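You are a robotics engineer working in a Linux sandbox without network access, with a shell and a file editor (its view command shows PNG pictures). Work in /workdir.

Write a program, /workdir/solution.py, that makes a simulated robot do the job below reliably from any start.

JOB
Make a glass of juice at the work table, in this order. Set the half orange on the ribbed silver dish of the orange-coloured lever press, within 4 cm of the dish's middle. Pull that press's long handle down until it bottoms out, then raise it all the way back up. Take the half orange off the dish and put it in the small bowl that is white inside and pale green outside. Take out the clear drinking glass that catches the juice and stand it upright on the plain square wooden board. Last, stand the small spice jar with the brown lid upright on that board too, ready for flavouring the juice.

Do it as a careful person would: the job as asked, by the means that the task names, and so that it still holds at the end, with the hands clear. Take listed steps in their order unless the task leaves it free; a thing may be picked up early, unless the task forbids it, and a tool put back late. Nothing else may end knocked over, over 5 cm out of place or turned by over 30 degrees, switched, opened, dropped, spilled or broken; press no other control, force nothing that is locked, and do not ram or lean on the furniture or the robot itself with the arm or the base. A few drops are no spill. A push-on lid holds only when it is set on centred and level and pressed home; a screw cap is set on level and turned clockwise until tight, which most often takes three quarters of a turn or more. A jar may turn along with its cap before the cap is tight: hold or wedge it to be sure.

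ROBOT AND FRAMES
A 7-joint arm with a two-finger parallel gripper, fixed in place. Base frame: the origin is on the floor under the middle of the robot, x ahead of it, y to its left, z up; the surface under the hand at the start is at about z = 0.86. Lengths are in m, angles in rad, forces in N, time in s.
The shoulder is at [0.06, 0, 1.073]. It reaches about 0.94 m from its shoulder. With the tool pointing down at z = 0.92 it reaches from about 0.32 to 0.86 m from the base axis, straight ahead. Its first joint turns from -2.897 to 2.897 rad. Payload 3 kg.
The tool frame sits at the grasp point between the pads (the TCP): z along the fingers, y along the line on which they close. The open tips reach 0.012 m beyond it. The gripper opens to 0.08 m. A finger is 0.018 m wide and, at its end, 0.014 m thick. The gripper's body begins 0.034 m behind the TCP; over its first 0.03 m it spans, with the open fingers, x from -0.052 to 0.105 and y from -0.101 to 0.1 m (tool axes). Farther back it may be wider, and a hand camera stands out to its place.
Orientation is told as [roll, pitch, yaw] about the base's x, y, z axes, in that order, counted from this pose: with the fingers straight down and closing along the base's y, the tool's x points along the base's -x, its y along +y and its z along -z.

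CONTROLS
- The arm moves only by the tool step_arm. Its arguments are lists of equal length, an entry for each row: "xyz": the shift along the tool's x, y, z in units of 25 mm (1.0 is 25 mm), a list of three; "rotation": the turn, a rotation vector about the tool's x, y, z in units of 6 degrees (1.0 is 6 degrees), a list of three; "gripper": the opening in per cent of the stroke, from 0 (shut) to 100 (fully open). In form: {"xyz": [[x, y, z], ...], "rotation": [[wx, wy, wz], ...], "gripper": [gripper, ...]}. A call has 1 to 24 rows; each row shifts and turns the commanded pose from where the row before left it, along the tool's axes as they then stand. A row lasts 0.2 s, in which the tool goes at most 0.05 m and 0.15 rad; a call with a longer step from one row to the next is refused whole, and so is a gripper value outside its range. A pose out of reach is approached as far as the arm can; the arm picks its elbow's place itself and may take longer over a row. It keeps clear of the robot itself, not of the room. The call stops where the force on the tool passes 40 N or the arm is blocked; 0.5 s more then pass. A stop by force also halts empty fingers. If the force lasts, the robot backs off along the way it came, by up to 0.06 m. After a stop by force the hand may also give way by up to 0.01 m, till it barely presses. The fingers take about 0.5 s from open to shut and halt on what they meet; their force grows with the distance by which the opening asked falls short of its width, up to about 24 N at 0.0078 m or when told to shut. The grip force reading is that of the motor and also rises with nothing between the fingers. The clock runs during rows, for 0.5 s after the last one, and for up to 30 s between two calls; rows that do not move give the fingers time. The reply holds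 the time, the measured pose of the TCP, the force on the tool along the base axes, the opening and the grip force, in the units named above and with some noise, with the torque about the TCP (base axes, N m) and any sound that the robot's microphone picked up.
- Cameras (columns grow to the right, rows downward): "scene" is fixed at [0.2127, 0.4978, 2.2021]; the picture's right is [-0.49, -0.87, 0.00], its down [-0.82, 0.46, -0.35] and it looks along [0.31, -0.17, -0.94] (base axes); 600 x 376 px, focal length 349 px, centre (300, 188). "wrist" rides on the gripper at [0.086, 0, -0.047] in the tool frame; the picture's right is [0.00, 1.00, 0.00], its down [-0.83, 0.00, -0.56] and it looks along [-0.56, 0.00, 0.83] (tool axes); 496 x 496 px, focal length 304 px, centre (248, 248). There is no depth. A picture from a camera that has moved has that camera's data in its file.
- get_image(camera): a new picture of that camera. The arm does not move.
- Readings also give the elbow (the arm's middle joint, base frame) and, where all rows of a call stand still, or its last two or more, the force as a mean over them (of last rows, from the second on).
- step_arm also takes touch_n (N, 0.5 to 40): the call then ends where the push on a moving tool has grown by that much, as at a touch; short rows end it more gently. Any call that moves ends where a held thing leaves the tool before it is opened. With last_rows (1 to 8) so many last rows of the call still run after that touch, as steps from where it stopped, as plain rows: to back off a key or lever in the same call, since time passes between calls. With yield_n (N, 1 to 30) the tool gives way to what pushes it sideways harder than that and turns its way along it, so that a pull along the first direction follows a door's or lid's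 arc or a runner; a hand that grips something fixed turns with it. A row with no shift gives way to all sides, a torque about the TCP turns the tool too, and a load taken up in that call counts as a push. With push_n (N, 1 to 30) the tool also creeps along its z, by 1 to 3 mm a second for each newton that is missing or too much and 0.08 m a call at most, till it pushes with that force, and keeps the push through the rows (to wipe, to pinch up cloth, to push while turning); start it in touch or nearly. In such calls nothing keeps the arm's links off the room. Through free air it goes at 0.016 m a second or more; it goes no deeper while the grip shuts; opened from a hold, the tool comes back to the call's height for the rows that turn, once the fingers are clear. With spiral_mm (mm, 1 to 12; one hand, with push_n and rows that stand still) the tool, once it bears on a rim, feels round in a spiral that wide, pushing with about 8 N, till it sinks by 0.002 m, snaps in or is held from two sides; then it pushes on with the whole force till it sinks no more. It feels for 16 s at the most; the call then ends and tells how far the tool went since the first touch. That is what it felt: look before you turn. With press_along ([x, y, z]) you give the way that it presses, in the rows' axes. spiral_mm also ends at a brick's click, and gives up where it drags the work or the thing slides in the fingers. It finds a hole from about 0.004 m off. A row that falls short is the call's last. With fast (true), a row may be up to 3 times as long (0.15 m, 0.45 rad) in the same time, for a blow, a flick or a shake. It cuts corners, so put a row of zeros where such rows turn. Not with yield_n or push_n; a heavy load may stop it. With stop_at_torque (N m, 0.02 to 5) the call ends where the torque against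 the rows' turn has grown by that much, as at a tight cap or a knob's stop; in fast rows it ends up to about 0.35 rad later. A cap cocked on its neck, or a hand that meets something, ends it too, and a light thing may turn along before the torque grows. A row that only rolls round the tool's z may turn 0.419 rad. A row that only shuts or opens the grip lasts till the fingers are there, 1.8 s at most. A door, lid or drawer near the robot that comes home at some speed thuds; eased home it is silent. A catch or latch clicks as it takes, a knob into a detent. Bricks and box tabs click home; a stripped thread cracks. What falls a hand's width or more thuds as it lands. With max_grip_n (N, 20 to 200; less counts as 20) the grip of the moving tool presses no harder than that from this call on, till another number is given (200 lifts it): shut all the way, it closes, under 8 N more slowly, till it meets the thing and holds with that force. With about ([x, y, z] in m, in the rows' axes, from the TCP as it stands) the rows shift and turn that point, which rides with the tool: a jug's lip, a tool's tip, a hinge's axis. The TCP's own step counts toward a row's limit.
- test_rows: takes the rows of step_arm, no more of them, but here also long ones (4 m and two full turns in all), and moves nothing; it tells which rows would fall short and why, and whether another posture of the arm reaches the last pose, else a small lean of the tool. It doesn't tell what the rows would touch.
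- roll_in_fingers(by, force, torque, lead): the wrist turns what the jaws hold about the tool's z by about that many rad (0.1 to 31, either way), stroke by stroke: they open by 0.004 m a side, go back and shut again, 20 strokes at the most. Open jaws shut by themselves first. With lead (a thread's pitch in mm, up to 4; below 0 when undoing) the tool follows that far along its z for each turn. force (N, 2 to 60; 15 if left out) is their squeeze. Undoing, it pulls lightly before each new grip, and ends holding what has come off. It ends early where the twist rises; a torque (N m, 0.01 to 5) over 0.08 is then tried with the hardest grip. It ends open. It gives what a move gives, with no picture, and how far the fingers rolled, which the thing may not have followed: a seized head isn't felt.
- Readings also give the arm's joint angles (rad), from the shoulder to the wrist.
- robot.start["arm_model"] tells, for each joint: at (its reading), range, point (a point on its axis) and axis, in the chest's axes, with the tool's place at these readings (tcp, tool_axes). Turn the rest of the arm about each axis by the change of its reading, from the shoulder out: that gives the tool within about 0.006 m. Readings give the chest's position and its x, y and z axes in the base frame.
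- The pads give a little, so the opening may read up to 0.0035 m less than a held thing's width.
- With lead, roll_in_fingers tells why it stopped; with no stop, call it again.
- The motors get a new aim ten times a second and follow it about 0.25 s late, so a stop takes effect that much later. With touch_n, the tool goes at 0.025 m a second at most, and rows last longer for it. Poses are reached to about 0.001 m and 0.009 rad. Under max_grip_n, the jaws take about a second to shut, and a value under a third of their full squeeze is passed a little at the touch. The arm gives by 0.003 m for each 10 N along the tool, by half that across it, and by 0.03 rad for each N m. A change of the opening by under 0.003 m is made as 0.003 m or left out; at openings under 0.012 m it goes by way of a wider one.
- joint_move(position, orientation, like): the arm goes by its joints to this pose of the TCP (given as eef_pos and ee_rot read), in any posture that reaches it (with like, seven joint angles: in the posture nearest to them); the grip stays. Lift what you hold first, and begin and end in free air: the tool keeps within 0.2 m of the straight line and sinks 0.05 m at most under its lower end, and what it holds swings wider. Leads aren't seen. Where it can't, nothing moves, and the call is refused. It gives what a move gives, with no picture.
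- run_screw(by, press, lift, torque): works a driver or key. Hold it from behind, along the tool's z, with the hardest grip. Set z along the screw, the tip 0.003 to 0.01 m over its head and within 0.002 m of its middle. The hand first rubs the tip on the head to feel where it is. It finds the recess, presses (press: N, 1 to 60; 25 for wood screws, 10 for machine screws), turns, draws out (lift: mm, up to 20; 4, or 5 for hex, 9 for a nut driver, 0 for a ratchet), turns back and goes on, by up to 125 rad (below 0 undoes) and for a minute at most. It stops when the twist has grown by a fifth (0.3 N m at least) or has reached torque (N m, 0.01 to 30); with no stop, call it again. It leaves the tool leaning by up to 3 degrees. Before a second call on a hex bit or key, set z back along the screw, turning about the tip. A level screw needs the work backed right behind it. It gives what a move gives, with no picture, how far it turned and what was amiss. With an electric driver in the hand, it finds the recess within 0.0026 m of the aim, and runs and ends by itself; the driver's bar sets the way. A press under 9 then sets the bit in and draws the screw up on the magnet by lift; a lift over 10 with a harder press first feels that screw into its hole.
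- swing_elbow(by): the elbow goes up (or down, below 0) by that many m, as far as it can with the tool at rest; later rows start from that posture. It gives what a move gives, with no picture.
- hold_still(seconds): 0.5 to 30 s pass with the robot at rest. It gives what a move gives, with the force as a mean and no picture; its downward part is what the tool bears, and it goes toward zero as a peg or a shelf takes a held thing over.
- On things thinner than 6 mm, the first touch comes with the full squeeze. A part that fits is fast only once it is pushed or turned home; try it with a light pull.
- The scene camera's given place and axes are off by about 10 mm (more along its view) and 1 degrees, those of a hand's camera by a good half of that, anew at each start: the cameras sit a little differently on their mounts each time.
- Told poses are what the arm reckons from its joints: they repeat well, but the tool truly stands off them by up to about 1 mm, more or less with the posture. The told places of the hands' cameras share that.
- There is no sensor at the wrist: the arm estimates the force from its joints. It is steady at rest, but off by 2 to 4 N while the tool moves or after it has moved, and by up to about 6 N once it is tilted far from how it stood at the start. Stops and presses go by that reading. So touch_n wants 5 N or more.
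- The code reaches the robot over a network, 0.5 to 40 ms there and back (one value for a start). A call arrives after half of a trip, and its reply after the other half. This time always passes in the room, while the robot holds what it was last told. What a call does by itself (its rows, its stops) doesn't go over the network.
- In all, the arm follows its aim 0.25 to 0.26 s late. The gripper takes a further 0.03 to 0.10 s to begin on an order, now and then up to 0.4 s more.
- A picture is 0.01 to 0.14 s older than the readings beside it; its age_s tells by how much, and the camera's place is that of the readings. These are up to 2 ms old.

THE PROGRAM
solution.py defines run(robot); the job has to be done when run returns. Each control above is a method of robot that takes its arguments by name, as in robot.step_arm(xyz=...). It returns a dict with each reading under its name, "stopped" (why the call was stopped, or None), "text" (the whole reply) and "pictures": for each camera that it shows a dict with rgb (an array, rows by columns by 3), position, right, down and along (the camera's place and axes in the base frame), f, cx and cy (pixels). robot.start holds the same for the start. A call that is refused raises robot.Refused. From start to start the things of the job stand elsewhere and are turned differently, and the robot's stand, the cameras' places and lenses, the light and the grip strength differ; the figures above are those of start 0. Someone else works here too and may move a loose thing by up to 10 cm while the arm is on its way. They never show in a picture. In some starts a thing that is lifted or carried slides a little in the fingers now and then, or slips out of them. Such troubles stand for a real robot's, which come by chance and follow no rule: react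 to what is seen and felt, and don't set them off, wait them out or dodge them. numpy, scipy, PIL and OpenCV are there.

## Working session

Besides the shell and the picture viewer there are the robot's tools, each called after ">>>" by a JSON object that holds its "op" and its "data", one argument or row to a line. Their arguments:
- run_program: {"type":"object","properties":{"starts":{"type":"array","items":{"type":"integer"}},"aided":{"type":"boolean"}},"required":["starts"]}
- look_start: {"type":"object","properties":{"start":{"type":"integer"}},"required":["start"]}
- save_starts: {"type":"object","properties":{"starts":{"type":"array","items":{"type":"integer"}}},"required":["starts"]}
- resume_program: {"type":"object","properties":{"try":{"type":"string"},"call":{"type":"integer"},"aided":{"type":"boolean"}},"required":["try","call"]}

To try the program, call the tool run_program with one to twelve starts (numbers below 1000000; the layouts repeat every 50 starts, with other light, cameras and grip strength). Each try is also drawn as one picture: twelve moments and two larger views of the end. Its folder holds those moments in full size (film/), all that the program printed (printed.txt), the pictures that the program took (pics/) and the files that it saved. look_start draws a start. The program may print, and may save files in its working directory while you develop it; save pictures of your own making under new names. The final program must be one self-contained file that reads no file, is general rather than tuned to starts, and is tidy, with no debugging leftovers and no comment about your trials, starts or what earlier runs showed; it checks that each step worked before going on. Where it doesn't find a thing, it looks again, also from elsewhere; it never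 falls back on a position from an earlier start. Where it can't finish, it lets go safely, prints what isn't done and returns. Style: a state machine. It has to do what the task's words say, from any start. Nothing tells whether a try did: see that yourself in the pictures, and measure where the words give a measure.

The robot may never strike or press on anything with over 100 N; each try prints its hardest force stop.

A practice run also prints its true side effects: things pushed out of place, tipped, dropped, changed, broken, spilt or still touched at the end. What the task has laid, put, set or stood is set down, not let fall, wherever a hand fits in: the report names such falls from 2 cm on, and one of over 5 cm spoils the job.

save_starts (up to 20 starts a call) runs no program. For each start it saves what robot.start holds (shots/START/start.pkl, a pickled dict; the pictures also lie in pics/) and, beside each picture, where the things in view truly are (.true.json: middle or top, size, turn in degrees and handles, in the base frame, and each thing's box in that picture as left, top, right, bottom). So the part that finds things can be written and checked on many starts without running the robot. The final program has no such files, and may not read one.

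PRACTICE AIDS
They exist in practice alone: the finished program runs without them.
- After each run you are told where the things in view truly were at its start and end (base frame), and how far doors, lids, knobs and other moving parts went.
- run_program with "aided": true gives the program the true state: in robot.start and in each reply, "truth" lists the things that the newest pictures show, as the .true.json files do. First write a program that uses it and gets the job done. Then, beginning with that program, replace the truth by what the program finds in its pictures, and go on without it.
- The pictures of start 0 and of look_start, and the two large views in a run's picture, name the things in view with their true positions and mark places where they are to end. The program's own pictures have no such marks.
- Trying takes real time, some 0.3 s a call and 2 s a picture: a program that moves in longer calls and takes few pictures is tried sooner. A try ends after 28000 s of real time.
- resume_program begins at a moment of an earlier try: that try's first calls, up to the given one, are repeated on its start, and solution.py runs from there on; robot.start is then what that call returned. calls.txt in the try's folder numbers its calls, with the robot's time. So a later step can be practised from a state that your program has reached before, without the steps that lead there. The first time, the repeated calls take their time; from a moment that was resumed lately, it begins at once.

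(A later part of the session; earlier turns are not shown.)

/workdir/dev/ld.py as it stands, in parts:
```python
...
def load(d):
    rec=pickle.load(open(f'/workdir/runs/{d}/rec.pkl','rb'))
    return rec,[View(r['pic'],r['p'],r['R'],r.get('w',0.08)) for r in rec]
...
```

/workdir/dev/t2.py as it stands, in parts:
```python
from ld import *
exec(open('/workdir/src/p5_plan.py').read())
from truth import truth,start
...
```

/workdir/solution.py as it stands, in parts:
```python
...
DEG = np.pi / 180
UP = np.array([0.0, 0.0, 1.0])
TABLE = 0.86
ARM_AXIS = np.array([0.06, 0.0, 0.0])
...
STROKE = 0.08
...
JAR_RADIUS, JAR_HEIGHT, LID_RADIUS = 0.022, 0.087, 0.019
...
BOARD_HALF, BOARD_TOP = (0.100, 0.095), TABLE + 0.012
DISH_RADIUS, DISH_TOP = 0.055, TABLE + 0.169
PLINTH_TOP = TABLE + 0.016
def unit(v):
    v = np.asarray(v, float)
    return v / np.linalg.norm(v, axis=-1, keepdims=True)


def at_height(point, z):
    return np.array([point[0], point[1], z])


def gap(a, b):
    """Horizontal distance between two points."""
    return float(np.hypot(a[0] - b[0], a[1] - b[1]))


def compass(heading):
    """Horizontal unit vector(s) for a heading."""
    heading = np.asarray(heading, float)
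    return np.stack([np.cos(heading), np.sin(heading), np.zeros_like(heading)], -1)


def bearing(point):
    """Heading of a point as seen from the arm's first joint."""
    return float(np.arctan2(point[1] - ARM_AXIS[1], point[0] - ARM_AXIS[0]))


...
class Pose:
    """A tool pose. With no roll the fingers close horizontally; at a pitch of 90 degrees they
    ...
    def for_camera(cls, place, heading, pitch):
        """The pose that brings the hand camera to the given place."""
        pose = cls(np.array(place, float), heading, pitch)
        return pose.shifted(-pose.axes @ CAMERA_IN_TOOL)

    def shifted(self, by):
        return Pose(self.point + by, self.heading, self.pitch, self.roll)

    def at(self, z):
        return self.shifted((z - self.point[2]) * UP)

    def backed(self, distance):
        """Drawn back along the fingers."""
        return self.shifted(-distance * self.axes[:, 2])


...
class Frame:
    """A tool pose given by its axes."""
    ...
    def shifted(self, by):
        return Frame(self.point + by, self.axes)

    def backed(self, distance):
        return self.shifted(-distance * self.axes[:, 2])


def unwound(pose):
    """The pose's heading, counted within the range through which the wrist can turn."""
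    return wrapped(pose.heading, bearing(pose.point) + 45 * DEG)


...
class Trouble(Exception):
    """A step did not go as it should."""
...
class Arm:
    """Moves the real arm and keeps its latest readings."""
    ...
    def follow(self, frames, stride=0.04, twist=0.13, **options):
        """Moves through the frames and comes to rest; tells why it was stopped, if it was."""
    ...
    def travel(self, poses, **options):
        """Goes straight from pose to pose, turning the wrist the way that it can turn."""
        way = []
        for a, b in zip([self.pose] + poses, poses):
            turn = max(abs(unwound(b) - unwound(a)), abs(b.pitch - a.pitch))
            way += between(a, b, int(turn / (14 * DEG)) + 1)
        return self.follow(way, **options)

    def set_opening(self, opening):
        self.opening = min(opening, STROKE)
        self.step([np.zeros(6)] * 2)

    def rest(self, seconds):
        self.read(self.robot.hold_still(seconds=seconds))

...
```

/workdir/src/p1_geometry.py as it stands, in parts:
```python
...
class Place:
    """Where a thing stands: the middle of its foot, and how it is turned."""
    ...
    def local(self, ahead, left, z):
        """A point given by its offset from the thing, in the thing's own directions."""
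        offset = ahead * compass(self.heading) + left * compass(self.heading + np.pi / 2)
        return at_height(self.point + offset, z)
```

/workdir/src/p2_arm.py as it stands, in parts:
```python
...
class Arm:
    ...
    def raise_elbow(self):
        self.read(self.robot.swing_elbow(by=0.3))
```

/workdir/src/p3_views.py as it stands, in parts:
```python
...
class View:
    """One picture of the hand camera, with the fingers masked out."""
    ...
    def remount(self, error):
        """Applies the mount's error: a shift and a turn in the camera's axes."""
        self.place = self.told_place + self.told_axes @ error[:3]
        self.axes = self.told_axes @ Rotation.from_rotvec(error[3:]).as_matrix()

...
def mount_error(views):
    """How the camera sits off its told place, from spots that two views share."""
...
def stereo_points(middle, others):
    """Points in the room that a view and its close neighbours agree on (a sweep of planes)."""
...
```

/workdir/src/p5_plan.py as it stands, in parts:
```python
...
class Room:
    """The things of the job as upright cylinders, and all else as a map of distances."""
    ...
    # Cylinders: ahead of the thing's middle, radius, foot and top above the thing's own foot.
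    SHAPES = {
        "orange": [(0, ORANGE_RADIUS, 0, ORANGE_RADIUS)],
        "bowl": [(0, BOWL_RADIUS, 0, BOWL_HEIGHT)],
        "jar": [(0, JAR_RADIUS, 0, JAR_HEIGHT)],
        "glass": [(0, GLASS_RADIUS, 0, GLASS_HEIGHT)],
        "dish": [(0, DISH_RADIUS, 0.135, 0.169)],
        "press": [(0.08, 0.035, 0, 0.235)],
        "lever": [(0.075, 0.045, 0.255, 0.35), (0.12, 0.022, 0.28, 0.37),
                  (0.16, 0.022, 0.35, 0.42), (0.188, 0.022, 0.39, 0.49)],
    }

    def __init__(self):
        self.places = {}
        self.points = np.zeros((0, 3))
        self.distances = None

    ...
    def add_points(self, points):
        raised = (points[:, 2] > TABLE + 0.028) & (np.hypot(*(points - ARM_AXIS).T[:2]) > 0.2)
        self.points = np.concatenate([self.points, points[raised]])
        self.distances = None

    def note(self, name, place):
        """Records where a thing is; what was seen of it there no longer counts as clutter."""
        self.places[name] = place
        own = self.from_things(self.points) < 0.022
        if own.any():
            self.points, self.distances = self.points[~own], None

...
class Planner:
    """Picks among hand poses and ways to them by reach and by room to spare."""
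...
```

```bash
cd /workdir; cat > src/p6_job.py <<'EOF'


# ---------------------------------------------------------------------------------------------
# The job
# ---------------------------------------------------------------------------------------------
ORANGE_PITCH = 70 * DEG     # leaning back, the hand fits between the dish and the raised lever
ORANGE_GRIP = 0.0165        # height of the grip above the cut face
ORANGE_OPENING = 0.066      # holds the half orange without crushing it
GLASS_PITCH = 170 * DEG     # nearly level, with the camera on top
GLASS_GRIP = 0.081
SQUEEZE_FORCE = 27.5
SPOT_OFFSET = 0.047         # from the board's middle to where a thing is stood


def handle_frame(press, angle):
    """The tool pose whose fingers straddle the press's handle from the right-hand side, with the
    lever pulled forward by the given angle."""
    back, left = compass(press.heading), compass(press.heading + np.pi / 2)
    swing = Rotation.from_rotvec(-angle * left).as_matrix()
    along_handle = swing @ (0.276 * back + 0.961 * UP)
    slant = max(0.0, 25 * DEG - 0.4 * angle)
    fingers = np.cos(slant) * left + np.sin(slant) * np.cross(left, along_handle)
    point = press.local(0.08, 0, DISH_TOP + 0.05) + swing @ (0.110 * back + 0.242 * UP)
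    axes = unit([along_handle, np.cross(fingers, along_handle), fingers]).T
    return Frame(point + 0.002 * fingers, axes)


def jar_grip(pitch):
    """Height of the grip that takes the jar's body and leaves the lid clear of the palm."""
    lean = abs(pitch - np.pi / 2)
    return JAR_HEIGHT - (0.032 - LID_RADIUS * np.sin(lean)) / np.cos(lean)


class Job:
    """A state machine: each state does one step, checks it and names the next state."""
    TRIES = 5

    def __init__(self, robot):
        self.arm = Arm(robot)
        self.room = Room()
        self.eyes = Eyes(self.arm, self.room)
        self.planner = Planner(self.arm, self.room)
        self.places = self.room.places
        self.held = None
        self.taken_from = None
        self.squeezes = 0
        self.todo = ["press the half orange", "put it in the bowl", "stand the glass on the board",
                     "stand the jar on the board"]

    def run(self):
        state, visits = self.survey, {}
        while state is not None:
            visits[state] = visits.get(state, 0) + 1
            if visits[state] > self.TRIES:
                self.give_up()
                return
            try:
                state = state()
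            except (Trouble, self.arm.robot.Refused) as trouble:
                print(f"{state.__name__}: {trouble}")
                state = self.recover(state)

    # ----- moving and handling ---------------------------------------------------------------
    def move(self, poses, **options):
        self.expect_free(self.arm.travel(poses, **options))

    def expect_free(self, stopped):
        if self.held and not self.holding():
            raise Trouble(f"the {self.held} has left the fingers")
        if stopped:
            raise Trouble(stopped)

    def go_to(self, *choices):
        """Goes to the best of the given poses by a free way."""
        self.follow_way(self.planner.choose([[pose, pose] for pose in choices])[1])

    def follow_way(self, way):
        self.move(way, **(dict(stride=0.022, twist=0.10) if self.held else {}))

    def holding(self):
        return self.arm.width > self.arm.opening + 0.0007 and self.arm.width > 0.03

    def hover(self, name, options, without):
        """Goes to where work on a thing begins and checks from there that it is still in its
        place. options(place) lists (approach, penalty); the approach to take is returned."""
        for _ in range(5):
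            place = self.places[name]
            approach, way = self.planner.choose(*zip(*options(place)), without)
            self.follow_way(way)
            seen = self.eyes.locate(name, [self.eyes.look()], place)
            if seen is None:
                self.search(name)
                continue
            self.room.note(name, seen)
            if gap(seen.point, place.point) < 0.012:
                return [pose.shifted(seen.point - place.point) for pose in approach]
        raise Trouble(f"the {name} does not stay in its place")

    def search(self, name):
        raise Trouble(f"the {name} is not to be seen")

    def grasp(self, name, pose, opening, widths, lift):
        """Closes on a thing at the hand's present pose and lifts it a little."""
        arm, place = self.arm, self.places[name]
        arm.set_opening(opening)
        if not widths[0] < arm.width < widths[1]:
            raise Trouble(f"the fingers missed the {name}")
        self.held, self.taken_from = name, pose
        _, radius, _, height = Room.SHAPES[name][0]
        middles = [place.point + z * UP for z in np.linspace(radius / 2, height - radius / 2, 3)]
        arm.load = np.c_[(np.array(middles) - arm.point) @ arm.axes, [0.9 * radius] * 3]
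        self.grip_height = arm.point[2] - place.point[2]
        del self.places[name]
        self.move([pose.shifted(lift * UP)], stride=0.006)

    def set_down(self, pose, early=0.012):
        """Lowers the held thing, slowly at the last, until it stands."""
        arm = self.arm
        self.move([pose.shifted(early * UP)], stride=0.012)
        arm.travel([pose.shifted(-0.002 * UP)], stride=0.0012, touch_n=6)
        self.expect_free(None)

    def let_go(self, foot, opening=STROKE):
        self.arm.set_opening(opening)
        self.room.note(self.held, Place(foot))
        self.held, self.arm.load = None, NO_LOAD

    def recover(self, state):
        return None

    def give_up(self):
        print("Not done: " + ", ".join(self.todo))

    # ----- the states ------------------------------------------------------------------------
    def survey(self):
        """Looks over the whole table, calibrates the camera and finds the things of the job."""
        arm, eyes = self.arm, self.eyes
        headings = np.array([50, 17, -16, -49]) * DEG
        triples = [eyes.triple(heading) for heading in headings[::1 if bearing(arm.point) > 0 else -1]]
        eyes.calibrate()
        for triple in triples:
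            eyes.measure_depth(triple)
        views = [view for triple in triples for view in triple]
        for name in ("press", "orange", "bowl", "jar", "board"):
            place = eyes.locate(name, views)
            self.room.note(name, place) if place else self.search(name)
        self.room.note("glass", Place(at_height(self.places["press"].point, PLINTH_TOP)))
        self.inspect_press()
        return self.take_orange

    def inspect_press(self):
        """Looks at the press from the front and renews its place."""
        press = self.places["press"]
        self.go_to(Pose(press.local(-0.15, 0, DISH_TOP + 0.14), press.heading, 76 * DEG))
        self.arm.raise_elbow()
        view = self.eyes.look()
        seen = self.eyes.locate("press", [view], press)
        self.room.note("press", seen) if seen else self.search("press")
        return view

    def pick_orange(self):
        """Takes the half orange from the table or from the dish."""
        def from_above(place):
            for turn in np.arange(-105, 200, 15) * DEG:
                pose = Pose(place.point + ORANGE_GRIP * UP, bearing(place.point) + turn, ORANGE_PITCH)
                yield [pose.shifted(0.08 * UP), pose.shifted(0.04 * UP), pose], 0.1 * abs(turn)

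        def from_the_front(place):
            pose = Pose(place.point + ORANGE_GRIP * UP, self.places["press"].heading, ORANGE_PITCH)
            above = pose.shifted(0.035 * UP)
            yield [above.shifted(0.02 * UP - 0.09 * compass(pose.heading)), above, pose], 0

        on_dish = self.places["orange"].point[2] > DISH_TOP - 0.02
        start, above, pose = self.hover("orange", from_the_front if on_dish else from_above,
                                        ("orange", "dish"))
        self.move([above], stride=0.02)
        self.arm.travel([pose], stride=0.004, touch_n=7)
        self.grasp("orange", self.arm.pose, ORANGE_OPENING, (ORANGE_OPENING + 0.0007, 0.078), 0.025)
        if on_dish:
            self.move([self.arm.pose.shifted(-0.11 * compass(pose.heading))], stride=0.02)

    def take_orange(self):
        self.pick_orange()
        return self.load_press

    def load_press(self):
        """Sets the half orange on the middle of the dish."""
        press = self.places["press"]
        pose = Pose(at_height(press.point, DISH_TOP + self.grip_height), press.heading, ORANGE_PITCH)
        above = pose.shifted(0.024 * UP)
        front = above.shifted(-0.12 * compass(press.heading))
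        self.go_to(front)
        self.move([above], stride=0.015)
        self.set_down(pose)
        self.let_go(at_height(press.point, DISH_TOP))
        self.move([above.shifted(0.01 * UP), front.shifted(0.02 * UP)], stride=0.02)
        seen = self.eyes.locate("orange", [self.inspect_press()], self.places["orange"])
        self.room.note("orange", seen) if seen else self.search("orange")
        centred = gap(self.places["orange"].point, self.places["press"].point) < 0.012
        return self.squeeze if centred else self.take_orange

    def squeeze(self):
        """Pulls the handle down as far as it goes, lets the juice run and raises the handle."""
        arm, press = self.arm, self.places["press"]
        front, top = arm.pose, handle_frame(press, 0)
        way_in = [front.at(DISH_TOP + 0.3), top.backed(0.07).shifted(-0.12 * compass(press.heading)),
                  top.backed(0.07)]
        self.expect_free(arm.follow(way_in))
        self.expect_free(arm.follow([top], stride=0.005, touch_n=8))
        arm.set_opening(0.032)
        arc = [handle_frame(press, angle) for angle in np.arange(3, 91, 3) * DEG]
        self.expect_free(arm.follow(arc, stride=0.016))
        self.bear_down(arc[-1].axes[:, 1])
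        arm.follow(arc[::-1], stride=0.016)
        arm.follow([handle_frame(press, -0.7 * DEG)], stride=0.003)
        arm.set_opening(STROKE)
        self.expect_free(arm.follow([top.backed(0.07)], stride=0.015))
        self.expect_free(arm.follow(way_in[1::-1]))
        self.move([front])
        view = self.inspect_press()
        self.todo.pop(0)
        return self.take_peel

    def bear_down(self, closing_line):
        arm = self.arm
        down = -np.sign(closing_line[2])
        idle, push = arm.force, 0.0
        for _ in range(40):
            if push > SQUEEZE_FORCE - 0.5:
                break
            step = np.clip(0.0004 * (SQUEEZE_FORCE - push), 0.001, 0.004 if push < 15 else 0.002)
            arm.step([np.array([0, down * step / 0.025, 0, 0, 0, 0])])
            push = (arm.force - idle) @ (-down * closing_line)
            self.log(push, idle)
        arm.rest(5)
        self.log((arm.force - idle) @ (-down * closing_line), idle)

    def take_peel(self):
        self.pick_orange()
        return self.fill_bowl

    def fill_bowl(self):
        """Lowers the pressed half into the bowl as far as the fingers fit, and lets go."""
        def options(bowl):
            for turn, pitch in product(np.arange(-110, 181, 10) * DEG, np.array([50, 60, 70, 85, 100]) * DEG):
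                pose = Pose(at_height(bowl.point, TABLE + 0.052), bearing(bowl.point) + turn, pitch)
                above = pose.shifted(0.035 * UP)
                yield [above.backed(0.09), above, pose], (pitch - ORANGE_PITCH) ** 2 + 0.1 * turn ** 2

        start, above, pose = self.hover("bowl", options, ("bowl",))
        self.move([above], stride=0.012)
        self.arm.travel([pose], stride=0.003, touch_n=6)
        self.let_go(self.places["bowl"].point + 0.02 * UP, 0.075)
        self.move([above, start], stride=0.012)
        self.arm.set_opening(STROKE)
        self.eyes.look()
        self.todo.pop(0)
        return self.take_glass

    def take_glass(self):
        """Takes the glass by its upper part, from the side, and draws it out."""
        def options(glass):
            for turn in np.arange(-55, 1, 5) * DEG:
                heading = self.places["press"].heading + turn
                pose = Pose(glass.point + GLASS_GRIP * UP - 0.006 * compass(heading), heading + np.pi, GLASS_PITCH)
                yield [pose.shifted(-0.11 * compass(heading)), pose], 0

        start, pose = self.hover("glass", options, ("glass", "dish", "press"))
        self.move([pose.shifted(0.6 * (start.point - pose.point))], stride=0.02)
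        self.move([pose], stride=0.005, touch_n=7)
        self.grasp("glass", pose, 0.0, (0.058, 0.072), 0.006)
        self.move([start.shifted(0.006 * UP), start.shifted(0.025 * UP)], stride=0.012)
        return self.stand_glass

    def stand_glass(self):
        def options(board):
            outward = bearing(board.point)
            for side, turn in product(np.arange(-90, 91, 45) * DEG, np.arange(-90, 1, 10) * DEG):
                spot = board.point + SPOT_OFFSET * compass(outward + side)
                ahead = compass(outward + turn)
                pose = Pose(spot + self.grip_height * UP - 0.006 * ahead, outward + turn + np.pi, GLASS_PITCH)
                above = pose.shifted(0.03 * UP)
                yield [above.shifted(0.03 * UP - 0.12 * ahead), above, pose], 0.2 * abs(side)

        start, above, pose = self.hover("board", options, ())
        ahead = -compass(pose.heading)
        self.move([above], stride=0.015)
        self.set_down(pose)
        self.let_go(at_height(pose.point + 0.006 * ahead, BOARD_TOP))
        self.move([pose.shifted(-0.06 * ahead), start], stride=0.015)
        self.eyes.look()
        self.todo.pop(0)
        return self.take_jar

    def take_jar(self):
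        """Takes the jar from above by its body, at a lean that also reaches the board."""
        def options(jar):
            for turn, pitch in product(np.arange(-105, 200, 15) * DEG, np.array([72, 90]) * DEG):
                pose = Pose(jar.point + jar_grip(pitch) * UP, bearing(jar.point) + turn, pitch)
                far = gap(self.places["board"].point, ARM_AXIS) > 0.76
                yield ([pose.shifted(0.09 * UP), pose.shifted(0.05 * UP), pose],
                       0.1 * abs(turn) + (2 * (pitch > 80 * DEG) if far else 0.5 * (pitch < 80 * DEG)))

        start, above, pose = self.hover("jar", options, ("jar",))
        self.move([above], stride=0.02)
        self.arm.travel([pose], stride=0.005, touch_n=7)
        self.grasp("jar", self.arm.pose, 0.0, (0.036, 0.05), 0.04)
        return self.stand_jar

    def stand_jar(self):
        def options(board):
            for side, turn in product(np.arange(0, 360, 30) * DEG, np.arange(-105, 200, 15) * DEG):
                spot = board.point + SPOT_OFFSET * compass(side)
                pose = Pose(spot + self.grip_height * UP, bearing(spot) + turn, self.taken_from.pitch)
                if gap(spot, self.places["glass"].point) > 0.075:
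                    yield [pose.shifted(0.09 * UP), pose.shifted(0.03 * UP), pose], 0.1 * abs(turn)

        start, above, pose = self.hover("board", options, ())
        self.set_down(pose)
        self.let_go(at_height(pose.point, BOARD_TOP), 0.062)
        self.move([above, start], stride=0.015)
        self.arm.set_opening(STROKE)
        self.eyes.look()
        self.todo.pop(0)
        return self.final_check

    def final_check(self):
        self.eyes.triple(bearing(self.places["board"].point), self.go_to)
        return None


def run(robot):
    Job(robot).run()
EOF
cat > src/p4_eyes.py <<'EOF'


class Eyes:
    """Takes pictures with the hand camera and finds things in them."""

    def __init__(self, arm, room):
        self.arm, self.room = arm, room
        self.error = np.zeros(6)
        self.views = [self.view_of(arm.robot.start)]

    def view_of(self, reply):
        arm = self.arm
        view = View(reply["pictures"]["wrist"], arm.point, arm.axes, arm.width)
        view.remount(self.error)
        return view

    def look(self):
        self.views.append(self.view_of(self.arm.robot.get_image(camera="wrist")))
        return self.views[-1]

    def triple(self, heading, go_to=None):
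        """Three views from high above, a few centimetres apart."""
        middle = Pose.for_camera(ARM_AXIS + 0.48 * compass(heading) + 1.44 * UP, heading + 170 * DEG, 136 * DEG)
        views = []
        for shift in (0.05 * compass(heading + np.pi / 2), 0 * UP, -0.05 * compass(heading)):
            if go_to and not views:
                go_to(middle.shifted(shift))
            elif self.arm.travel([middle.shifted(shift)]):
                raise Trouble(self.arm.stopped)
            views.append(self.look())
        return views

    def calibrate(self):
        self.error = mount_error(self.views)
        for view in self.views:
            view.remount(self.error)

    def measure_depth(self, triple):
        self.room.add_points(stereo_points(triple[1], triple[::2]))
EOF
cat > dev/hook.py <<'EOF'

# ---- development hooks
import pickle, traceback, sys, time as _time
NAMES={'press':'citrus press dish','orange':'orange half','bowl':'muesli bowl','jar':'spice jar','board':'fruit board','glass':'juice glass'}
REC=[]; TRUE={}; JOB=[]; LOG=[]
def true_place(name):
    t=TRUE.get(NAMES[name])
    if t is None: return None
    if name=='press': return Place(at_height(t['top'],TABLE),(t['yaw']+90)*DEG)
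    if name=='board': return Place(at_height(t['top'],BOARD_TOP),t['yaw']*DEG)
    return Place(at_height(t['centre'],t['foot_top_z'][0]))
def _truth(reply):
    for t in reply.get('truth') or []:
        if t['name']=='fruit board' and 'top' not in t: continue
        old=TRUE.get(t['name']); k='top' if 'top' in t else 'centre'
        if old and JOB and k in old and gap(old[k],t[k])>0.02 and t['name']!='citrus press lever' and NAMES.get(JOB[0].held)!=t['name'] and not old.get('_held'):
            print('  MOVED',t['name'],old[k],t[k],'tcp',JOB[0].arm.point.round(2),'t',reply.get('t'))
        TRUE[t['name']]=dict(t,_held=bool(JOB and NAMES.get(JOB[0].held)==t['name']))
_read=Arm.read
def read(self,reply):
    _read(self,reply); _truth(reply); self.t=reply['t']; self.reply=reply
    LOG.append((self.t,STATE[0],self.point,self.force,self.width,self.grip_force,self.stopped,self.joints,{k:(v.get('centre'),v.get('tilt'),v.get('now')) for k,v in TRUE.items()}))
    if self.stopped and 'changed by' not in self.stopped: print('  stop',STATE[0],self.t,self.point.round(3),self.force,self.stopped[:70])
Arm.read=read
STATE=['']
_view=Eyes.view_of
def view_of(self,reply):
    _truth(reply); a=self.arm; v=_view(self,reply); v.index=len(REC)
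    REC.append(dict(tag=STATE[0],pic=reply['pictures']['wrist'],p=a.point,R=a.axes,q=a.joints,w=a.width,load=a.load,truth=[dict(t) for t in TRUE.values()],seen=[t['name'] for t in reply.get('truth') or []],t=a.t,held=JOB[0].held if JOB else None,places={k:(p.point.copy(),p.heading) for k,p in self.room.places.items()}))
    return v
Eyes.view_of=view_of
if USE_TRUTH: Eyes.locate=lambda self,name,views,near=None:true_place(name)
_choose=Planner.choose
def choose(self,approaches,*a):
    r=_choose(self,approaches,*a); p=r[0][0]
    if self.last[0]>2.5: print('  plan',STATE[0],'turn',round((unwound(p)-bearing(p.point))/DEG),'pitch',round(p.pitch/DEG),np.round(self.last,3))
    return r
Planner.choose=choose
PUSH=[]
def log(self,push,idle): PUSH.append((round(float(push),1),round(self.arm.grip_force,1),TRUE.get('citrus press lever',{}).get('now')))
Job.log=log
def _state(n):
    f=getattr(Job,n)
    def g(self):
        STATE[0]=n; r=f(self)
        if n=='squeeze': print('  push',PUSH[-4:],'lever',TRUE.get('citrus press lever',{}).get('now'))
        return r
    g.__name__=n; setattr(Job,n,g)
for n in 'survey take_orange load_press squeeze take_peel fill_bowl take_glass stand_glass take_jar stand_jar final_check'.split(): _state(n)
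def run(robot):
    job=Job(robot); JOB.append(job)
    try: job.run()
    finally: pickle.dump(REC,open('rec.pkl','wb')); pickle.dump((LOG,PUSH),open('log.pkl','wb'))
EOF
cat > dev/mk.sh <<'EOF'
#!/bin/bash
# mk.sh truth|dev|final
cd /workdir
cat src/p[1-9]*.py > solution.py
if [ "$1" = truth ]; then echo "USE_TRUTH=True" >> solution.py; cat dev/hook.py >> solution.py; fi
if [ "$1" = dev ]; then echo "USE_TRUTH=False" >> solution.py; cat dev/hook.py >> solution.py; fi
python -c "import solution"
EOF
chmod +x dev/mk.sh; dev/mk.sh truth
```

```text
(no output)
```

>>> {"op": "run_program", "data": {
  "starts": [1,17],
  "aided": true
}}

```text
start 1: the program ran to its end; ended at 173 s after 98 calls; force stops 0; side effects: flake bowl tipped; flake bowl was pushed out of place; flake bowl is still touched; picture: runs/021_start1/film.png
truly, at the start (base frame, m): orange half middle [0.42, 0.16, 0.878], turned 62.0 degrees; citrus press dish top [0.605, 0.33, 1.029], turned -90.0 degrees; citrus press lever middle [0.726, 0.33, 1.212], turned to -0.0 degrees (shut 0.0, open 106.0); muesli bowl middle [0.687, 0.086, 0.89], turned -163.0 degrees; juice glass middle [0.605, 0.33, 0.924], turned 90.0 degrees; fruit board top [0.368, 0.519, 0.871], turned 75.0 degrees; spice jar middle [0.605, -0.027, 0.903], turned 3.0 degrees
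truly, at the end (base frame, m): orange half middle [0.562, 0.371, 0.925], turned 23.0 degrees; citrus press dish top [0.605, 0.33, 1.029], turned -90.0 degrees; citrus press lever middle [0.725, 0.33, 1.213], turned to 0.6 degrees (shut 0.0, open 106.0); muesli bowl middle [0.587, 0.348, 0.96], turned 91.0 degrees; spice jar middle [0.605, -0.027, 0.903], turned 3.0 degrees; citrus press middle [0.55, 0.33, 0.976], turned -90.0 degrees; walnut middle [0.578, 0.546, 0.881], turned 90.0 degrees; walnut middle [0.614, 0.544, 0.877], turned 98.0 degrees; walnut middle [0.584, 0.594, 0.88], turned 91.0 degrees; walnut middle [0.623, 0.59, 0.881], turned 90.0 degrees; nut tray middle [0.6, 0.59, 0.87], turned 90.0 degrees; fruit board middle [0.368, 0.519, 0.866], turned 75.0 degrees; walnut middle [0.578, 0.634, 0.88], turned 90.0 degrees; walnut middle [0.631, 0.628, 0.878], turned 80.0 degrees; nutcracker middle [0.9, 0.5, 0.899], turned -90.0 degrees; lid middle [0.605, -0.027, 0.942], turned 3.0 degrees
truly, parts that move: citrus press lever turns from 0 (shut) to 106 (open) degrees: -0 at the start, -0 to 96.6 on the way, 0.6 at the end; oat flaker crank turns from 0 (shut) to 360 (open) degrees: 0 at the start, 0 to 0 on the way, 0 at the end; churn crank turns from 0 (shut) to 360 (open) degrees: -0 at the start, -0 to -0 on the way, -0 at the end; nutcracker lever turns from 0 (shut) to 106 (open) degrees: -0 at the start, -0 to -0 on the way, -0 at the end; churn paddle turns from 0 (shut) to 360 (open) degrees: -0 at the start, -0 to -0 on the way, -0 at the end
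 0.546, 0.881] [0.614, 0.544, 0.877] tcp [0.52 0.4  0.96] t 170.0
  MOVED walnut [0.614, 0.544, 0.877] [0.584, 0.594, 0.88] tcp [0.52 0.4  0.96] t 170.0
  MOVED walnut [0.584, 0.594, 0.88] [0.623, 0.59, 0.881] tcp [0.52 0.4  0.96] t 170.0
  MOVED walnut [0.623, 0.59, 0.881] [0.578, 0.634, 0.88] tcp [0.52 0.4  0.96] t 170.0
  MOVED walnut [0.578, 0.634, 0.88] [0.631, 0.628, 0.878] tcp [0.52 0.4  0.96] t 170.0
  MOVED walnut [0.631, 0.628, 0.878] [0.578, 0.546, 0.881] tcp [0.52 0.4  0.96] t None
  MOVED walnut [0.578, 0.546, 0.881] [0.614, 0.544, 0.877] tcp [0.52 0.4  0.96] t None
  MOVED walnut [0.614, 0.544, 0.877] [0.584, 0.594, 0.88] tcp [0.52 0.4  0.96] t None
  MOVED walnut [0.584, 0.594, 0.88] [0.623, 0.59, 0.881] tcp [0.52 0.4  0.96] t None
  MOVED walnut [0.623, 0.59, 0.881] [0.578, 0.634, 0.88] tcp [0.52 0.4  0.96] t None
  MOVED walnut [0.578, 0.634, 0.88] [0.631, 0.628, 0.878] tcp [0.52 0.4  0.96] t None
  MOVED orange half [0.516, 0.407, 0.939] [0.551, 0.379, 0.939] tcp [0.55 0.38 0.96] t 171.4
  MOVED muesli bowl [0.537, 0.388, 0.961] [0.571, 0.36, 0.962] tcp [0.55 0.38 0.96] t 171.4
  MOVED walnut [0.631, 0.628, 0.878] [0.578, 0.546, 0.881] tcp [0.55 0.38 0.96] t 171.4
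  MOVED walnut [0.578, 0.546, 0.881] [0.614, 0.544, 0.877] tcp [0.55 0.38 0.96] t 171.4
  MOVED walnut [0.614, 0.544, 0.877] [0.584, 0.594, 0.88] tcp [0.55 0.38 0.96] t 171.4
  MOVED walnut [0.584, 0.594, 0.88] [0.623, 0.59, 0.881] tcp [0.55 0.38 0.96] t 171.4
  MOVED walnut [0.623, 0.59, 0.881] [0.578, 0.634, 0.88] tcp [0.55 0.38 0.96] t 171.4
  MOVED walnut [0.578, 0.634, 0.88] [0.631, 0.628, 0.878] tcp [0.55 0.38 0.96] t 171.4
  MOVED muesli bowl [0.571, 0.36, 0.962] [0.587, 0.348, 0.96] tcp [0.57 0.36 0.96] t 173.2
  MOVED juice glass [0.619, 0.317, 0.924] [0.631, 0.3, 0.924] tcp [0.57 0.36 0.96] t 173.2
  MOVED walnut [0.631, 0.628, 0.878] [0.578, 0.546, 0.881] tcp [0.57 0.36 0.96] t 173.2
  MOVED walnut [0.578, 0.546, 0.881] [0.614, 0.544, 0.877] tcp [0.57 0.36 0.96] t 173.2
  MOVED walnut [0.614, 0.544, 0.877] [0.584, 0.594, 0.88] tcp [0.57 0.36 0.96] t 173.2
  MOVED walnut [0.584, 0.594, 0.88] [0.623, 0.59, 0.881] tcp [0.57 0.36 0.96] t 173.2
  MOVED walnut [0.623, 0.59, 0.881] [0.578, 0.634, 0.88] tcp [0.57 0.36 0.96] t 173.2
  MOVED walnut [0.578, 0.634, 0.88] [0.631, 0.628, 0.878] tcp [0.57 0.36 0.96] t 173.2
take_glass: stopped in row 7: the force on the tool changed by as much as was asked; the commanded pose now lies on the row's line, as far along as the tool got

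start 17: the program ran to its end; ended at 183 s after 99 calls; force stops 0; side effects: flake bowl tipped; flake bowl was pushed out of place; flake bowl is still touched; picture: runs/021_start17/film.png
truly, at the start (base frame, m): orange half middle [0.462, 0.048, 0.878], turned 169.0 degrees; citrus press dish top [0.605, 0.23, 1.029], turned -90.0 degrees; citrus press lever middle [0.726, 0.23, 1.212], turned to -0.0 degrees (shut 0.0, open 106.0); muesli bowl middle [0.793, -0.043, 0.89], turned -19.0 degrees; juice glass middle [0.605, 0.23, 0.924], turned 90.0 degrees; fruit board top [0.362, 0.564, 0.871], turned 170.0 degrees; spice jar middle [0.486, -0.097, 0.903], turned 87.0 degrees
truly, at the end (base frame, m): orange half middle [0.62, 0.138, 0.878], turned 11.0 degrees; citrus press dish top [0.609, 0.227, 1.029], turned -90.0 degrees; citrus press lever middle [0.731, 0.227, 1.212], turned to -0.0 degrees (shut 0.0, open 106.0); muesli bowl middle [0.573, 0.257, 0.97], turned -92.0 degrees; juice glass middle [0.63, 0.207, 0.924], turned 85.0 degrees; fruit board top [0.362, 0.564, 0.871], turned 170.0 degrees; spice jar middle [0.486, -0.097, 0.903], turned 87.0 degrees; citrus press middle [0.554, 0.227, 0.976], turned -90.0 degrees; walnut middle [0.578, 0.446, 0.881], turned 90.0 degrees; walnut middle [0.614, 0.444, 0.877], turned 98.0 degrees; walnut middle [0.583, 0.495, 0.88], turned 91.0 degrees; walnut middle [0.623, 0.49, 0.881], turned 90.0 degrees; nut tray middle [0.6, 0.49, 0.87], turned 90.0 degrees; walnut middle [0.578, 0.534, 0.88], turned 90.0 degrees; walnut middle [0.631, 0.528, 0.878], turned 80.0 degrees; fruit board middle [0.362, 0.564, 0.866], turned 170.0 degrees
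truly, parts that move: citrus press lever turns from 0 (shut) to 106 (open) degrees: -0 at the start, -0 to 96.5 on the way, -0 at the end; oat flaker crank turns from 0 (shut) to 360 (open) degrees: 0 at the start, 0 to 0 on the way, -0 at the end; churn crank turns from 0 (shut) to 360 (open) degrees: -0 at the start, -0 to -0 on the way, -0 at the end; nutcracker lever turns from 0 (shut) to 106 (open) degrees: -0 at the start, -0 to -0 on the way, -0 at the end; churn paddle turns from 0 (shut) to 360 (open) degrees: -0 at the start, -0 to -0 on the way, -0 at the end
[0.587, 0.046, 1.152] [0.538, 0.287, 0.974] tcp [0.52 0.31 0.96] t 180.4
  MOVED walnut [0.631, 0.528, 0.878] [0.578, 0.446, 0.881] tcp [0.52 0.31 0.96] t 180.4
  MOVED walnut [0.578, 0.446, 0.881] [0.614, 0.444, 0.877] tcp [0.52 0.31 0.96] t 180.4
  MOVED walnut [0.614, 0.444, 0.877] [0.583, 0.495, 0.88] tcp [0.52 0.31 0.96] t 180.4
  MOVED walnut [0.583, 0.495, 0.88] [0.623, 0.49, 0.881] tcp [0.52 0.31 0.96] t 180.4
  MOVED walnut [0.623, 0.49, 0.881] [0.578, 0.534, 0.88] tcp [0.52 0.31 0.96] t 180.4
  MOVED walnut [0.578, 0.534, 0.88] [0.631, 0.528, 0.878] tcp [0.52 0.31 0.96] t 180.4
  MOVED walnut [0.631, 0.528, 0.878] [0.578, 0.446, 0.881] tcp [0.52 0.31 0.96] t None
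  MOVED walnut [0.578, 0.446, 0.881] [0.614, 0.444, 0.877] tcp [0.52 0.31 0.96] t None
  MOVED walnut [0.614, 0.444, 0.877] [0.583, 0.495, 0.88] tcp [0.52 0.31 0.96] t None
  MOVED walnut [0.583, 0.495, 0.88] [0.623, 0.49, 0.881] tcp [0.52 0.31 0.96] t None
  MOVED walnut [0.623, 0.49, 0.881] [0.578, 0.534, 0.88] tcp [0.52 0.31 0.96] t None
  MOVED walnut [0.578, 0.534, 0.88] [0.631, 0.528, 0.878] tcp [0.52 0.31 0.96] t None
  MOVED muesli bowl [0.538, 0.287, 0.974] [0.57, 0.259, 0.972] tcp [0.55 0.28 0.95] t 181.8
  MOVED juice glass [0.605, 0.23, 0.924] [0.624, 0.211, 0.924] tcp [0.55 0.28 0.95] t 181.8
  MOVED walnut [0.631, 0.528, 0.878] [0.578, 0.446, 0.881] tcp [0.55 0.28 0.95] t 181.8
  MOVED walnut [0.578, 0.446, 0.881] [0.614, 0.444, 0.877] tcp [0.55 0.28 0.95] t 181.8
  MOVED walnut [0.614, 0.444, 0.877] [0.583, 0.495, 0.88] tcp [0.55 0.28 0.95] t 181.8
  MOVED walnut [0.583, 0.495, 0.88] [0.623, 0.49, 0.881] tcp [0.55 0.28 0.95] t 181.8
  MOVED walnut [0.623, 0.49, 0.881] [0.578, 0.534, 0.88] tcp [0.55 0.28 0.95] t 181.8
  MOVED walnut [0.578, 0.534, 0.88] [0.631, 0.528, 0.878] tcp [0.55 0.28 0.95] t 181.8
  MOVED walnut [0.631, 0.528, 0.878] [0.578, 0.446, 0.881] tcp [0.55 0.27 0.95] t 182.9
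  MOVED walnut [0.578, 0.446, 0.881] [0.614, 0.444, 0.877] tcp [0.55 0.27 0.95] t 182.9
  MOVED walnut [0.614, 0.444, 0.877] [0.583, 0.495, 0.88] tcp [0.55 0.27 0.95] t 182.9
  MOVED walnut [0.583, 0.495, 0.88] [0.623, 0.49, 0.881] tcp [0.55 0.27 0.95] t 182.9
  MOVED walnut [0.623, 0.49, 0.881] [0.578, 0.534, 0.88] tcp [0.55 0.27 0.95] t 182.9
  MOVED walnut [0.578, 0.534, 0.88] [0.631, 0.528, 0.878] tcp [0.55 0.27 0.95] t 182.9
take_glass: stopped in row 3: the force on the tool changed by as much as was asked; the commanded pose now lies on the row's line, as far along as the tool got
```

```bash
cd /workdir; sed -i "s/if old and JOB and k in old/if old and JOB and t['name'] in NAMES.values() and k in old/" dev/hook.py; cat > dev/lg.py <<'EOF'
import sys,pickle,numpy as np
LOG,PUSH=pickle.load(open(f'/workdir/runs/{sys.argv[1]}/log.pkl','rb'))
names=sys.argv[3].split(',') if len(sys.argv)>3 else []
if sys.argv[2]=='push': print(PUSH)
for i,(t,st,p,F,w,g,stop,q,T) in enumerate(LOG):
    if st in sys.argv[2].split(','): print(i,t,st[:8],p.round(4).tolist(),F.tolist(),w,g,(stop or '')[:30],*[[v for k,v in T.items() if n in k][:1] for n in names if n!='q'],q.round(2).tolist() if 'q' in names else '')
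EOF
for r in 021_start1 021_start17; do grep -v walnut runs/$r/printed.txt | head -8; python dev/lg.py $r fill_bowl orange,bowl;  python dev/lg.py $r push; done
```

```text
  push [(25.3, 12.0, 96.3), (26.6, 12.4, 96.4), (27.9, 12.2, 96.6), (27.9, 12.8, 96.6)] lever 0.6
  plan take_peel turn -36 pitch 70 [ 1.3876e+01  1.3782e+01 -4.0000e-03  6.2000e-02  0.0000e+00]
  MOVED muesli bowl [0.687, 0.087, 0.89] [0.658, 0.083, 1.004] tcp [0.66 0.08 1.03] t 154.9
  MOVED orange half [0.657, 0.083, 1.014] [0.483, 0.133, 1.021] tcp [0.48 0.15 1.03] t 166.3
  MOVED muesli bowl [0.658, 0.083, 1.004] [0.487, 0.122, 1.025] tcp [0.48 0.15 1.03] t 166.3
  MOVED orange half [0.483, 0.133, 1.021] [0.516, 0.407, 0.939] tcp [0.52 0.4  0.96] t 170.0
  MOVED muesli bowl [0.487, 0.122, 1.025] [0.537, 0.388, 0.961] tcp [0.52 0.4  0.96] t 170.0
  MOVED orange half [0.516, 0.407, 0.939] [0.551, 0.379, 0.939] tcp [0.55 0.38 0.96] t 171.4
69 145.5 fill_bow [0.6553, 0.0808, 1.0319] [0.9, -2.9, -0.4] 0.0684 13.2  [([0.655, 0.082, 1.034], 0, None)] [([0.687, 0.086, 0.89], 0, None)] 
70 147.8 fill_bow [0.6865, 0.0861, 0.9476] [1.8, -1.3, 0.2] 0.068 13.2  [([0.686, 0.087, 0.95], 0, None)] [([0.687, 0.086, 0.89], 0, None)] 
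71 150.9 fill_bow [0.6866, 0.0857, 0.9166] [-1.3, -2.0, 1.4] 0.0676 17.3 stopped in row 13: the force o [([0.686, 0.087, 0.919], 0, None)] [([0.687, 0.087, 0.89], 0, None)] 
72 152.0 fill_bow [0.6865, 0.0858, 0.9166] [-0.8, -0.7, 1.6] 0.0711 0.1  [([0.687, 0.087, 0.9], 2, None)] [([0.687, 0.087, 0.89], 0, None)] 
73 154.9 fill_bow [0.6567, 0.0826, 1.0307] [2.5, -1.9, -2.5] 0.0711 0.1  [([0.657, 0.083, 1.014], 2, None)] [([0.658, 0.083, 1.004], 0, None)] 
74 160.6 fill_bow [0.6569, 0.0826, 1.0309] [2.5, -2.0, -2.4] 0.0714 0.1  [([0.657, 0.083, 1.014], 1, None)] [([0.658, 0.083, 1.004], 1, None)] 
[(1.9, 0.3, 91.3), (1.7, 1.1, 92.1), (-0.3, 0.1, 93.1), (-1.3, 0.4, 93.8), (1.1, 0.0, 94.4), (3.7, 0.6, 94.5), (7.0, 3.0, 95.0), (11.2, 4.1, 95.4), (16.2, 7.1, 95.9), (19.8, 7.8, 96.0), (22.4, 9.7, 96.2), (23.8, 10.6, 96.3), (25.3, 12.0, 96.3), (26.6, 12.4, 96.4), (27.9, 12.2, 96.6), (27.9, 12.8, 96.6)]
  push [(24.3, 11.4, 96.3), (25.3, 12.2, 96.4), (27.9, 13.5, 96.5), (27.8, 13.2, 96.5)] lever 0.1
  plan take_peel turn -27 pitch 70 [ 1.3696e+01  1.3592e+01 -3.0000e-03  6.2000e-02  0.0000e+00]
  plan fill_bowl turn -53 pitch 60 [4.127 3.028 0.    0.02  0.   ]
  MOVED muesli bowl [0.793, -0.043, 0.891] [0.765, -0.006, 0.992] tcp [ 0.77 -0.01  1.02] t 160.8
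  MOVED orange half [0.767, -0.008, 1.001] [0.666, -0.013, 1.139] tcp [ 0.68 -0.01  1.16] t 172.2
  MOVED muesli bowl [0.765, -0.006, 0.992] [0.658, -0.021, 1.138] tcp [ 0.68 -0.01  1.16] t 172.2
  MOVED orange half [0.666, -0.013, 1.139] [0.62, 0.138, 0.878] tcp [0.57 0.06 1.14] t 177.5
  MOVED muesli bowl [0.658, -0.021, 1.138] [0.587, 0.046, 1.152] tcp [0.57 0.06 1.14] t 177.5
69 146.8 fill_bow [0.7652, -0.0075, 1.024] [0.9, 1.2, -0.3] 0.0686 9.7  [([0.766, -0.008, 1.026], 10, None)] [([0.793, -0.043, 0.89], 0, None)] 
70 149.2 fill_bow [0.7934, -0.0436, 0.947] [0.2, -0.5, 1.1] 0.0686 9.9  [([0.794, -0.044, 0.949], 10, None)] [([0.793, -0.043, 0.89], 0, None)] 
71 152.2 fill_bow [0.7933, -0.0427, 0.9178] [-0.2, 0.2, -0.1] 0.0672 19.1 stopped in row 13: the force o [([0.794, -0.043, 0.92], 10, None)] [([0.793, -0.043, 0.89], 0, None)] 
72 157.9 fill_bow [0.7935, -0.0427, 0.9192] [0.4, -0.3, 3.0] 0.0703 0.1  [([0.795, -0.044, 0.9], 8, None)] [([0.793, -0.043, 0.891], 1, None)] 
73 160.8 fill_bow [0.7662, -0.0074, 1.0225] [0.3, 1.6, -1.5] 0.0722 0.1  [([0.767, -0.008, 1.001], 3, None)] [([0.765, -0.006, 0.992], 4, None)] 
74 166.5 fill_bow [0.7663, -0.0076, 1.0226] [0.2, 1.7, -1.5] 0.0745 0.0  [([0.767, -0.008, 1.001], 4, None)] [([0.765, -0.006, 0.992], 3, None)] 
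[(0.4, 1.0, 91.6), (0.7, 0.6, 92.4), (0.2, 0.8, 93.3), (-0.1, 0.7, 94.1), (0.7, 0.0, 94.5), (3.3, 1.5, 94.6), (7.1, 2.7, 95.2), (11.3, 4.9, 95.5), (15.5, 7.0, 95.9), (18.1, 8.4, 96.1), (19.2, 9.7, 96.2), (24.3, 11.4, 96.3), (25.3, 12.2, 96.4), (27.9, 13.5, 96.5), (27.8, 13.2, 96.5)]
```

View /workdir/runs/021_start1/film.png

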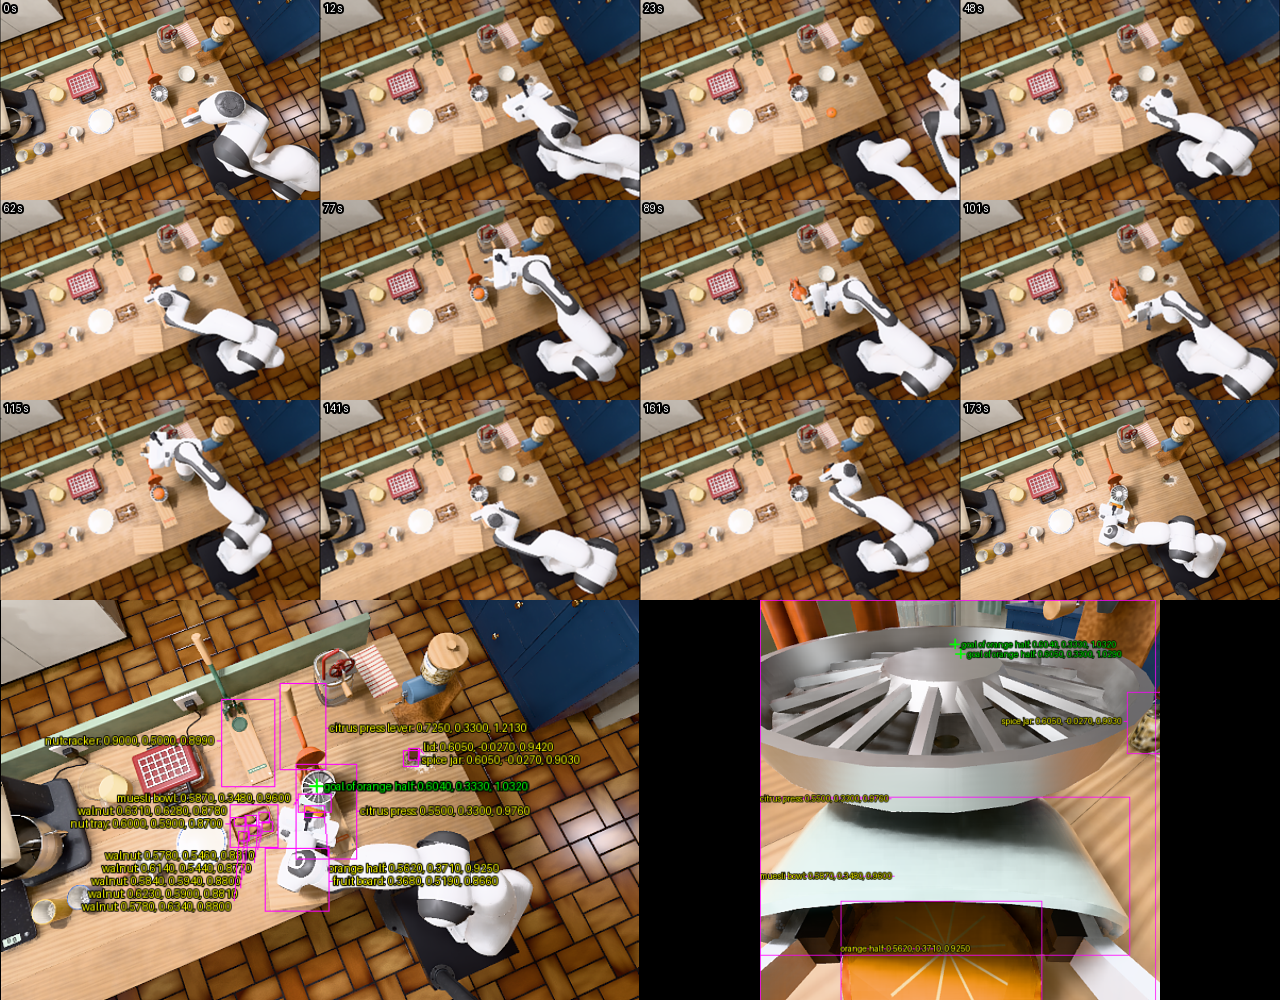

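```bash
cd /workdir; python - <<'EOF'
s=open('src/p6_job.py').read()
s=s.replace("SQUEEZE_FORCE = 27.5","SQUEEZE_FORCE = 30.0")
s=s.replace('''            pose = Pose(place.point + ORANGE_GRIP * UP, self.places["press"].heading, ORANGE_PITCH)
            above = pose.shifted(0.035 * UP)''','''            pose = Pose(place.point + PEEL_GRIP * UP, self.places["press"].heading, ORANGE_PITCH)
            above = pose.shifted(0.03 * UP)''')
s=s.replace('''ORANGE_OPENING = 0.066 ''','''PEEL_GRIP = 0.020           # higher, so that the half hangs deep into the bowl
ORANGE_OPENING = 0.066 ''')
s=s.replace('''                                        ("orange", "dish"))''','''                                        ("orange", "dish", "lever") if on_dish else ("orange",))''')
s=s.replace("TABLE + 0.052), bearing","TABLE + 0.058), bearing")
s=s.replace('''        self.let_go(self.places["bowl"].point + 0.02 * UP, 0.075)
''','''        width = self.arm.width
        self.let_go(self.places["bowl"].point + 0.02 * UP, width + 0.005)
        self.arm.set_opening(width - 0.004)
''')
s=s.replace("above = pose.shifted(0.035 * UP)\n                yield [above.backed","above = pose.shifted(0.032 * UP)\n                yield [above.backed")
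open('src/p6_job.py','w').write(s)
s=open('src/p5_plan.py').read()
s=s.replace('''"lever": [(0.075, 0.045, 0.255, 0.35),''','''"lever": [(0.085, 0.045, 0.255, 0.35),''')
open('src/p5_plan.py','w').write(s)
EOF
dev/mk.sh truth
```

```text
(no output)
```

>>> {"op": "run_program", "data": {
  "starts": [1,17],
  "aided": true
}}

```text
start 1: the program ran to its end; ended at 240 s after 138 calls; force stops 0; side effects: none; picture: runs/022_start1/film.png
truly, at the start (base frame, m): orange half middle [0.42, 0.16, 0.878], turned 62.0 degrees; citrus press dish top [0.605, 0.33, 1.029], turned -90.0 degrees; citrus press lever middle [0.726, 0.33, 1.212], turned to -0.0 degrees (shut 0.0, open 106.0); muesli bowl middle [0.687, 0.086, 0.89], turned -163.0 degrees; juice glass middle [0.605, 0.33, 0.924], turned 90.0 degrees; fruit board top [0.368, 0.519, 0.871], turned 75.0 degrees; spice jar middle [0.605, -0.027, 0.903], turned 3.0 degrees
truly, at the end (base frame, m): orange half middle [0.688, 0.087, 0.899], turned -59.0 degrees; citrus press dish top [0.605, 0.33, 1.029], turned -90.0 degrees; citrus press lever middle [0.725, 0.33, 1.213], turned to 0.5 degrees (shut 0.0, open 106.0); muesli bowl middle [0.687, 0.087, 0.89], turned -162.0 degrees; juice glass middle [0.391, 0.561, 0.92], turned 144.0 degrees; fruit board top [0.368, 0.519, 0.871], turned 75.0 degrees; spice jar middle [0.344, 0.478, 0.915], turned 35.0 degrees; lid middle [0.344, 0.478, 0.954], turned 35.0 degrees
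truly, parts that move: citrus press lever turns from 0 (shut) to 106 (open) degrees: -0 at the start, -0 to 97.9 on the way, 0.5 at the end; oat flaker crank turns from 0 (shut) to 360 (open) degrees: 0 at the start, 0 to 0 on the way, 0 at the end; churn crank turns from 0 (shut) to 360 (open) degrees: -0 at the start, -0 to -0 on the way, -0 at the end; nutcracker lever turns from 0 (shut) to 106 (open) degrees: -0 at the start, -0 to -0 on the way, -0 at the end; churn paddle turns from 0 (shut) to 360 (open) degrees: -0 at the start, -0 to -0 on the way, -0 at the end
  push [(29.4, 14.1, 97.5), (29.1, 14.1, 97.8), (29.6, 14.7, 97.9), (29.7, 14.5, 97.9)] lever 0.6

start 17: the program ran to its end; ended at 242 s after 132 calls; force stops 0; side effects: none; picture: runs/022_start17/film.png
truly, at the start (base frame, m): orange half middle [0.462, 0.048, 0.878], turned 169.0 degrees; citrus press dish top [0.605, 0.23, 1.029], turned -90.0 degrees; citrus press lever middle [0.726, 0.23, 1.212], turned to -0.0 degrees (shut 0.0, open 106.0); muesli bowl middle [0.793, -0.043, 0.89], turned -19.0 degrees; juice glass middle [0.605, 0.23, 0.924], turned 90.0 degrees; fruit board top [0.362, 0.564, 0.871], turned 170.0 degrees; spice jar middle [0.486, -0.097, 0.903], turned 87.0 degrees
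truly, at the end (base frame, m): orange half middle [0.795, -0.045, 0.9], turned -14.0 degrees; citrus press dish top [0.604, 0.231, 1.029], turned -90.0 degrees; citrus press lever middle [0.725, 0.231, 1.213], turned to 0.1 degrees (shut 0.0, open 106.0); muesli bowl middle [0.793, -0.043, 0.89], turned -19.0 degrees; juice glass middle [0.385, 0.606, 0.92], turned 162.0 degrees; fruit board top [0.362, 0.564, 0.871], turned 170.0 degrees; spice jar middle [0.339, 0.523, 0.915], turned -168.0 degrees; lid middle [0.339, 0.523, 0.954], turned -168.0 degrees
truly, parts that move: citrus press lever turns from 0 (shut) to 106 (open) degrees: -0 at the start, -0 to 96.5 on the way, 0.1 at the end; oat flaker crank turns from 0 (shut) to 360 (open) degrees: 0 at the start, 0 to 0 on the way, 0 at the end; churn crank turns from 0 (shut) to 360 (open) degrees: -0 at the start, -0 to -0 on the way, -0 at the end; nutcracker lever turns from 0 (shut) to 106 (open) degrees: -0 at the start, -0 to -0 on the way, -0 at the end; churn paddle turns from 0 (shut) to 360 (open) degrees: -0 at the start, -0 to -0 on the way, -0 at the end
  push [(24.5, 11.6, 96.4), (27.9, 12.6, 96.4), (30.2, 13.9, 96.5), (30.0, 14.2, 96.5)] lever 0.1
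  plan fill_bowl turn -43 pitch 50 [3.028 2.585 0.004 0.033 0.   ]
```

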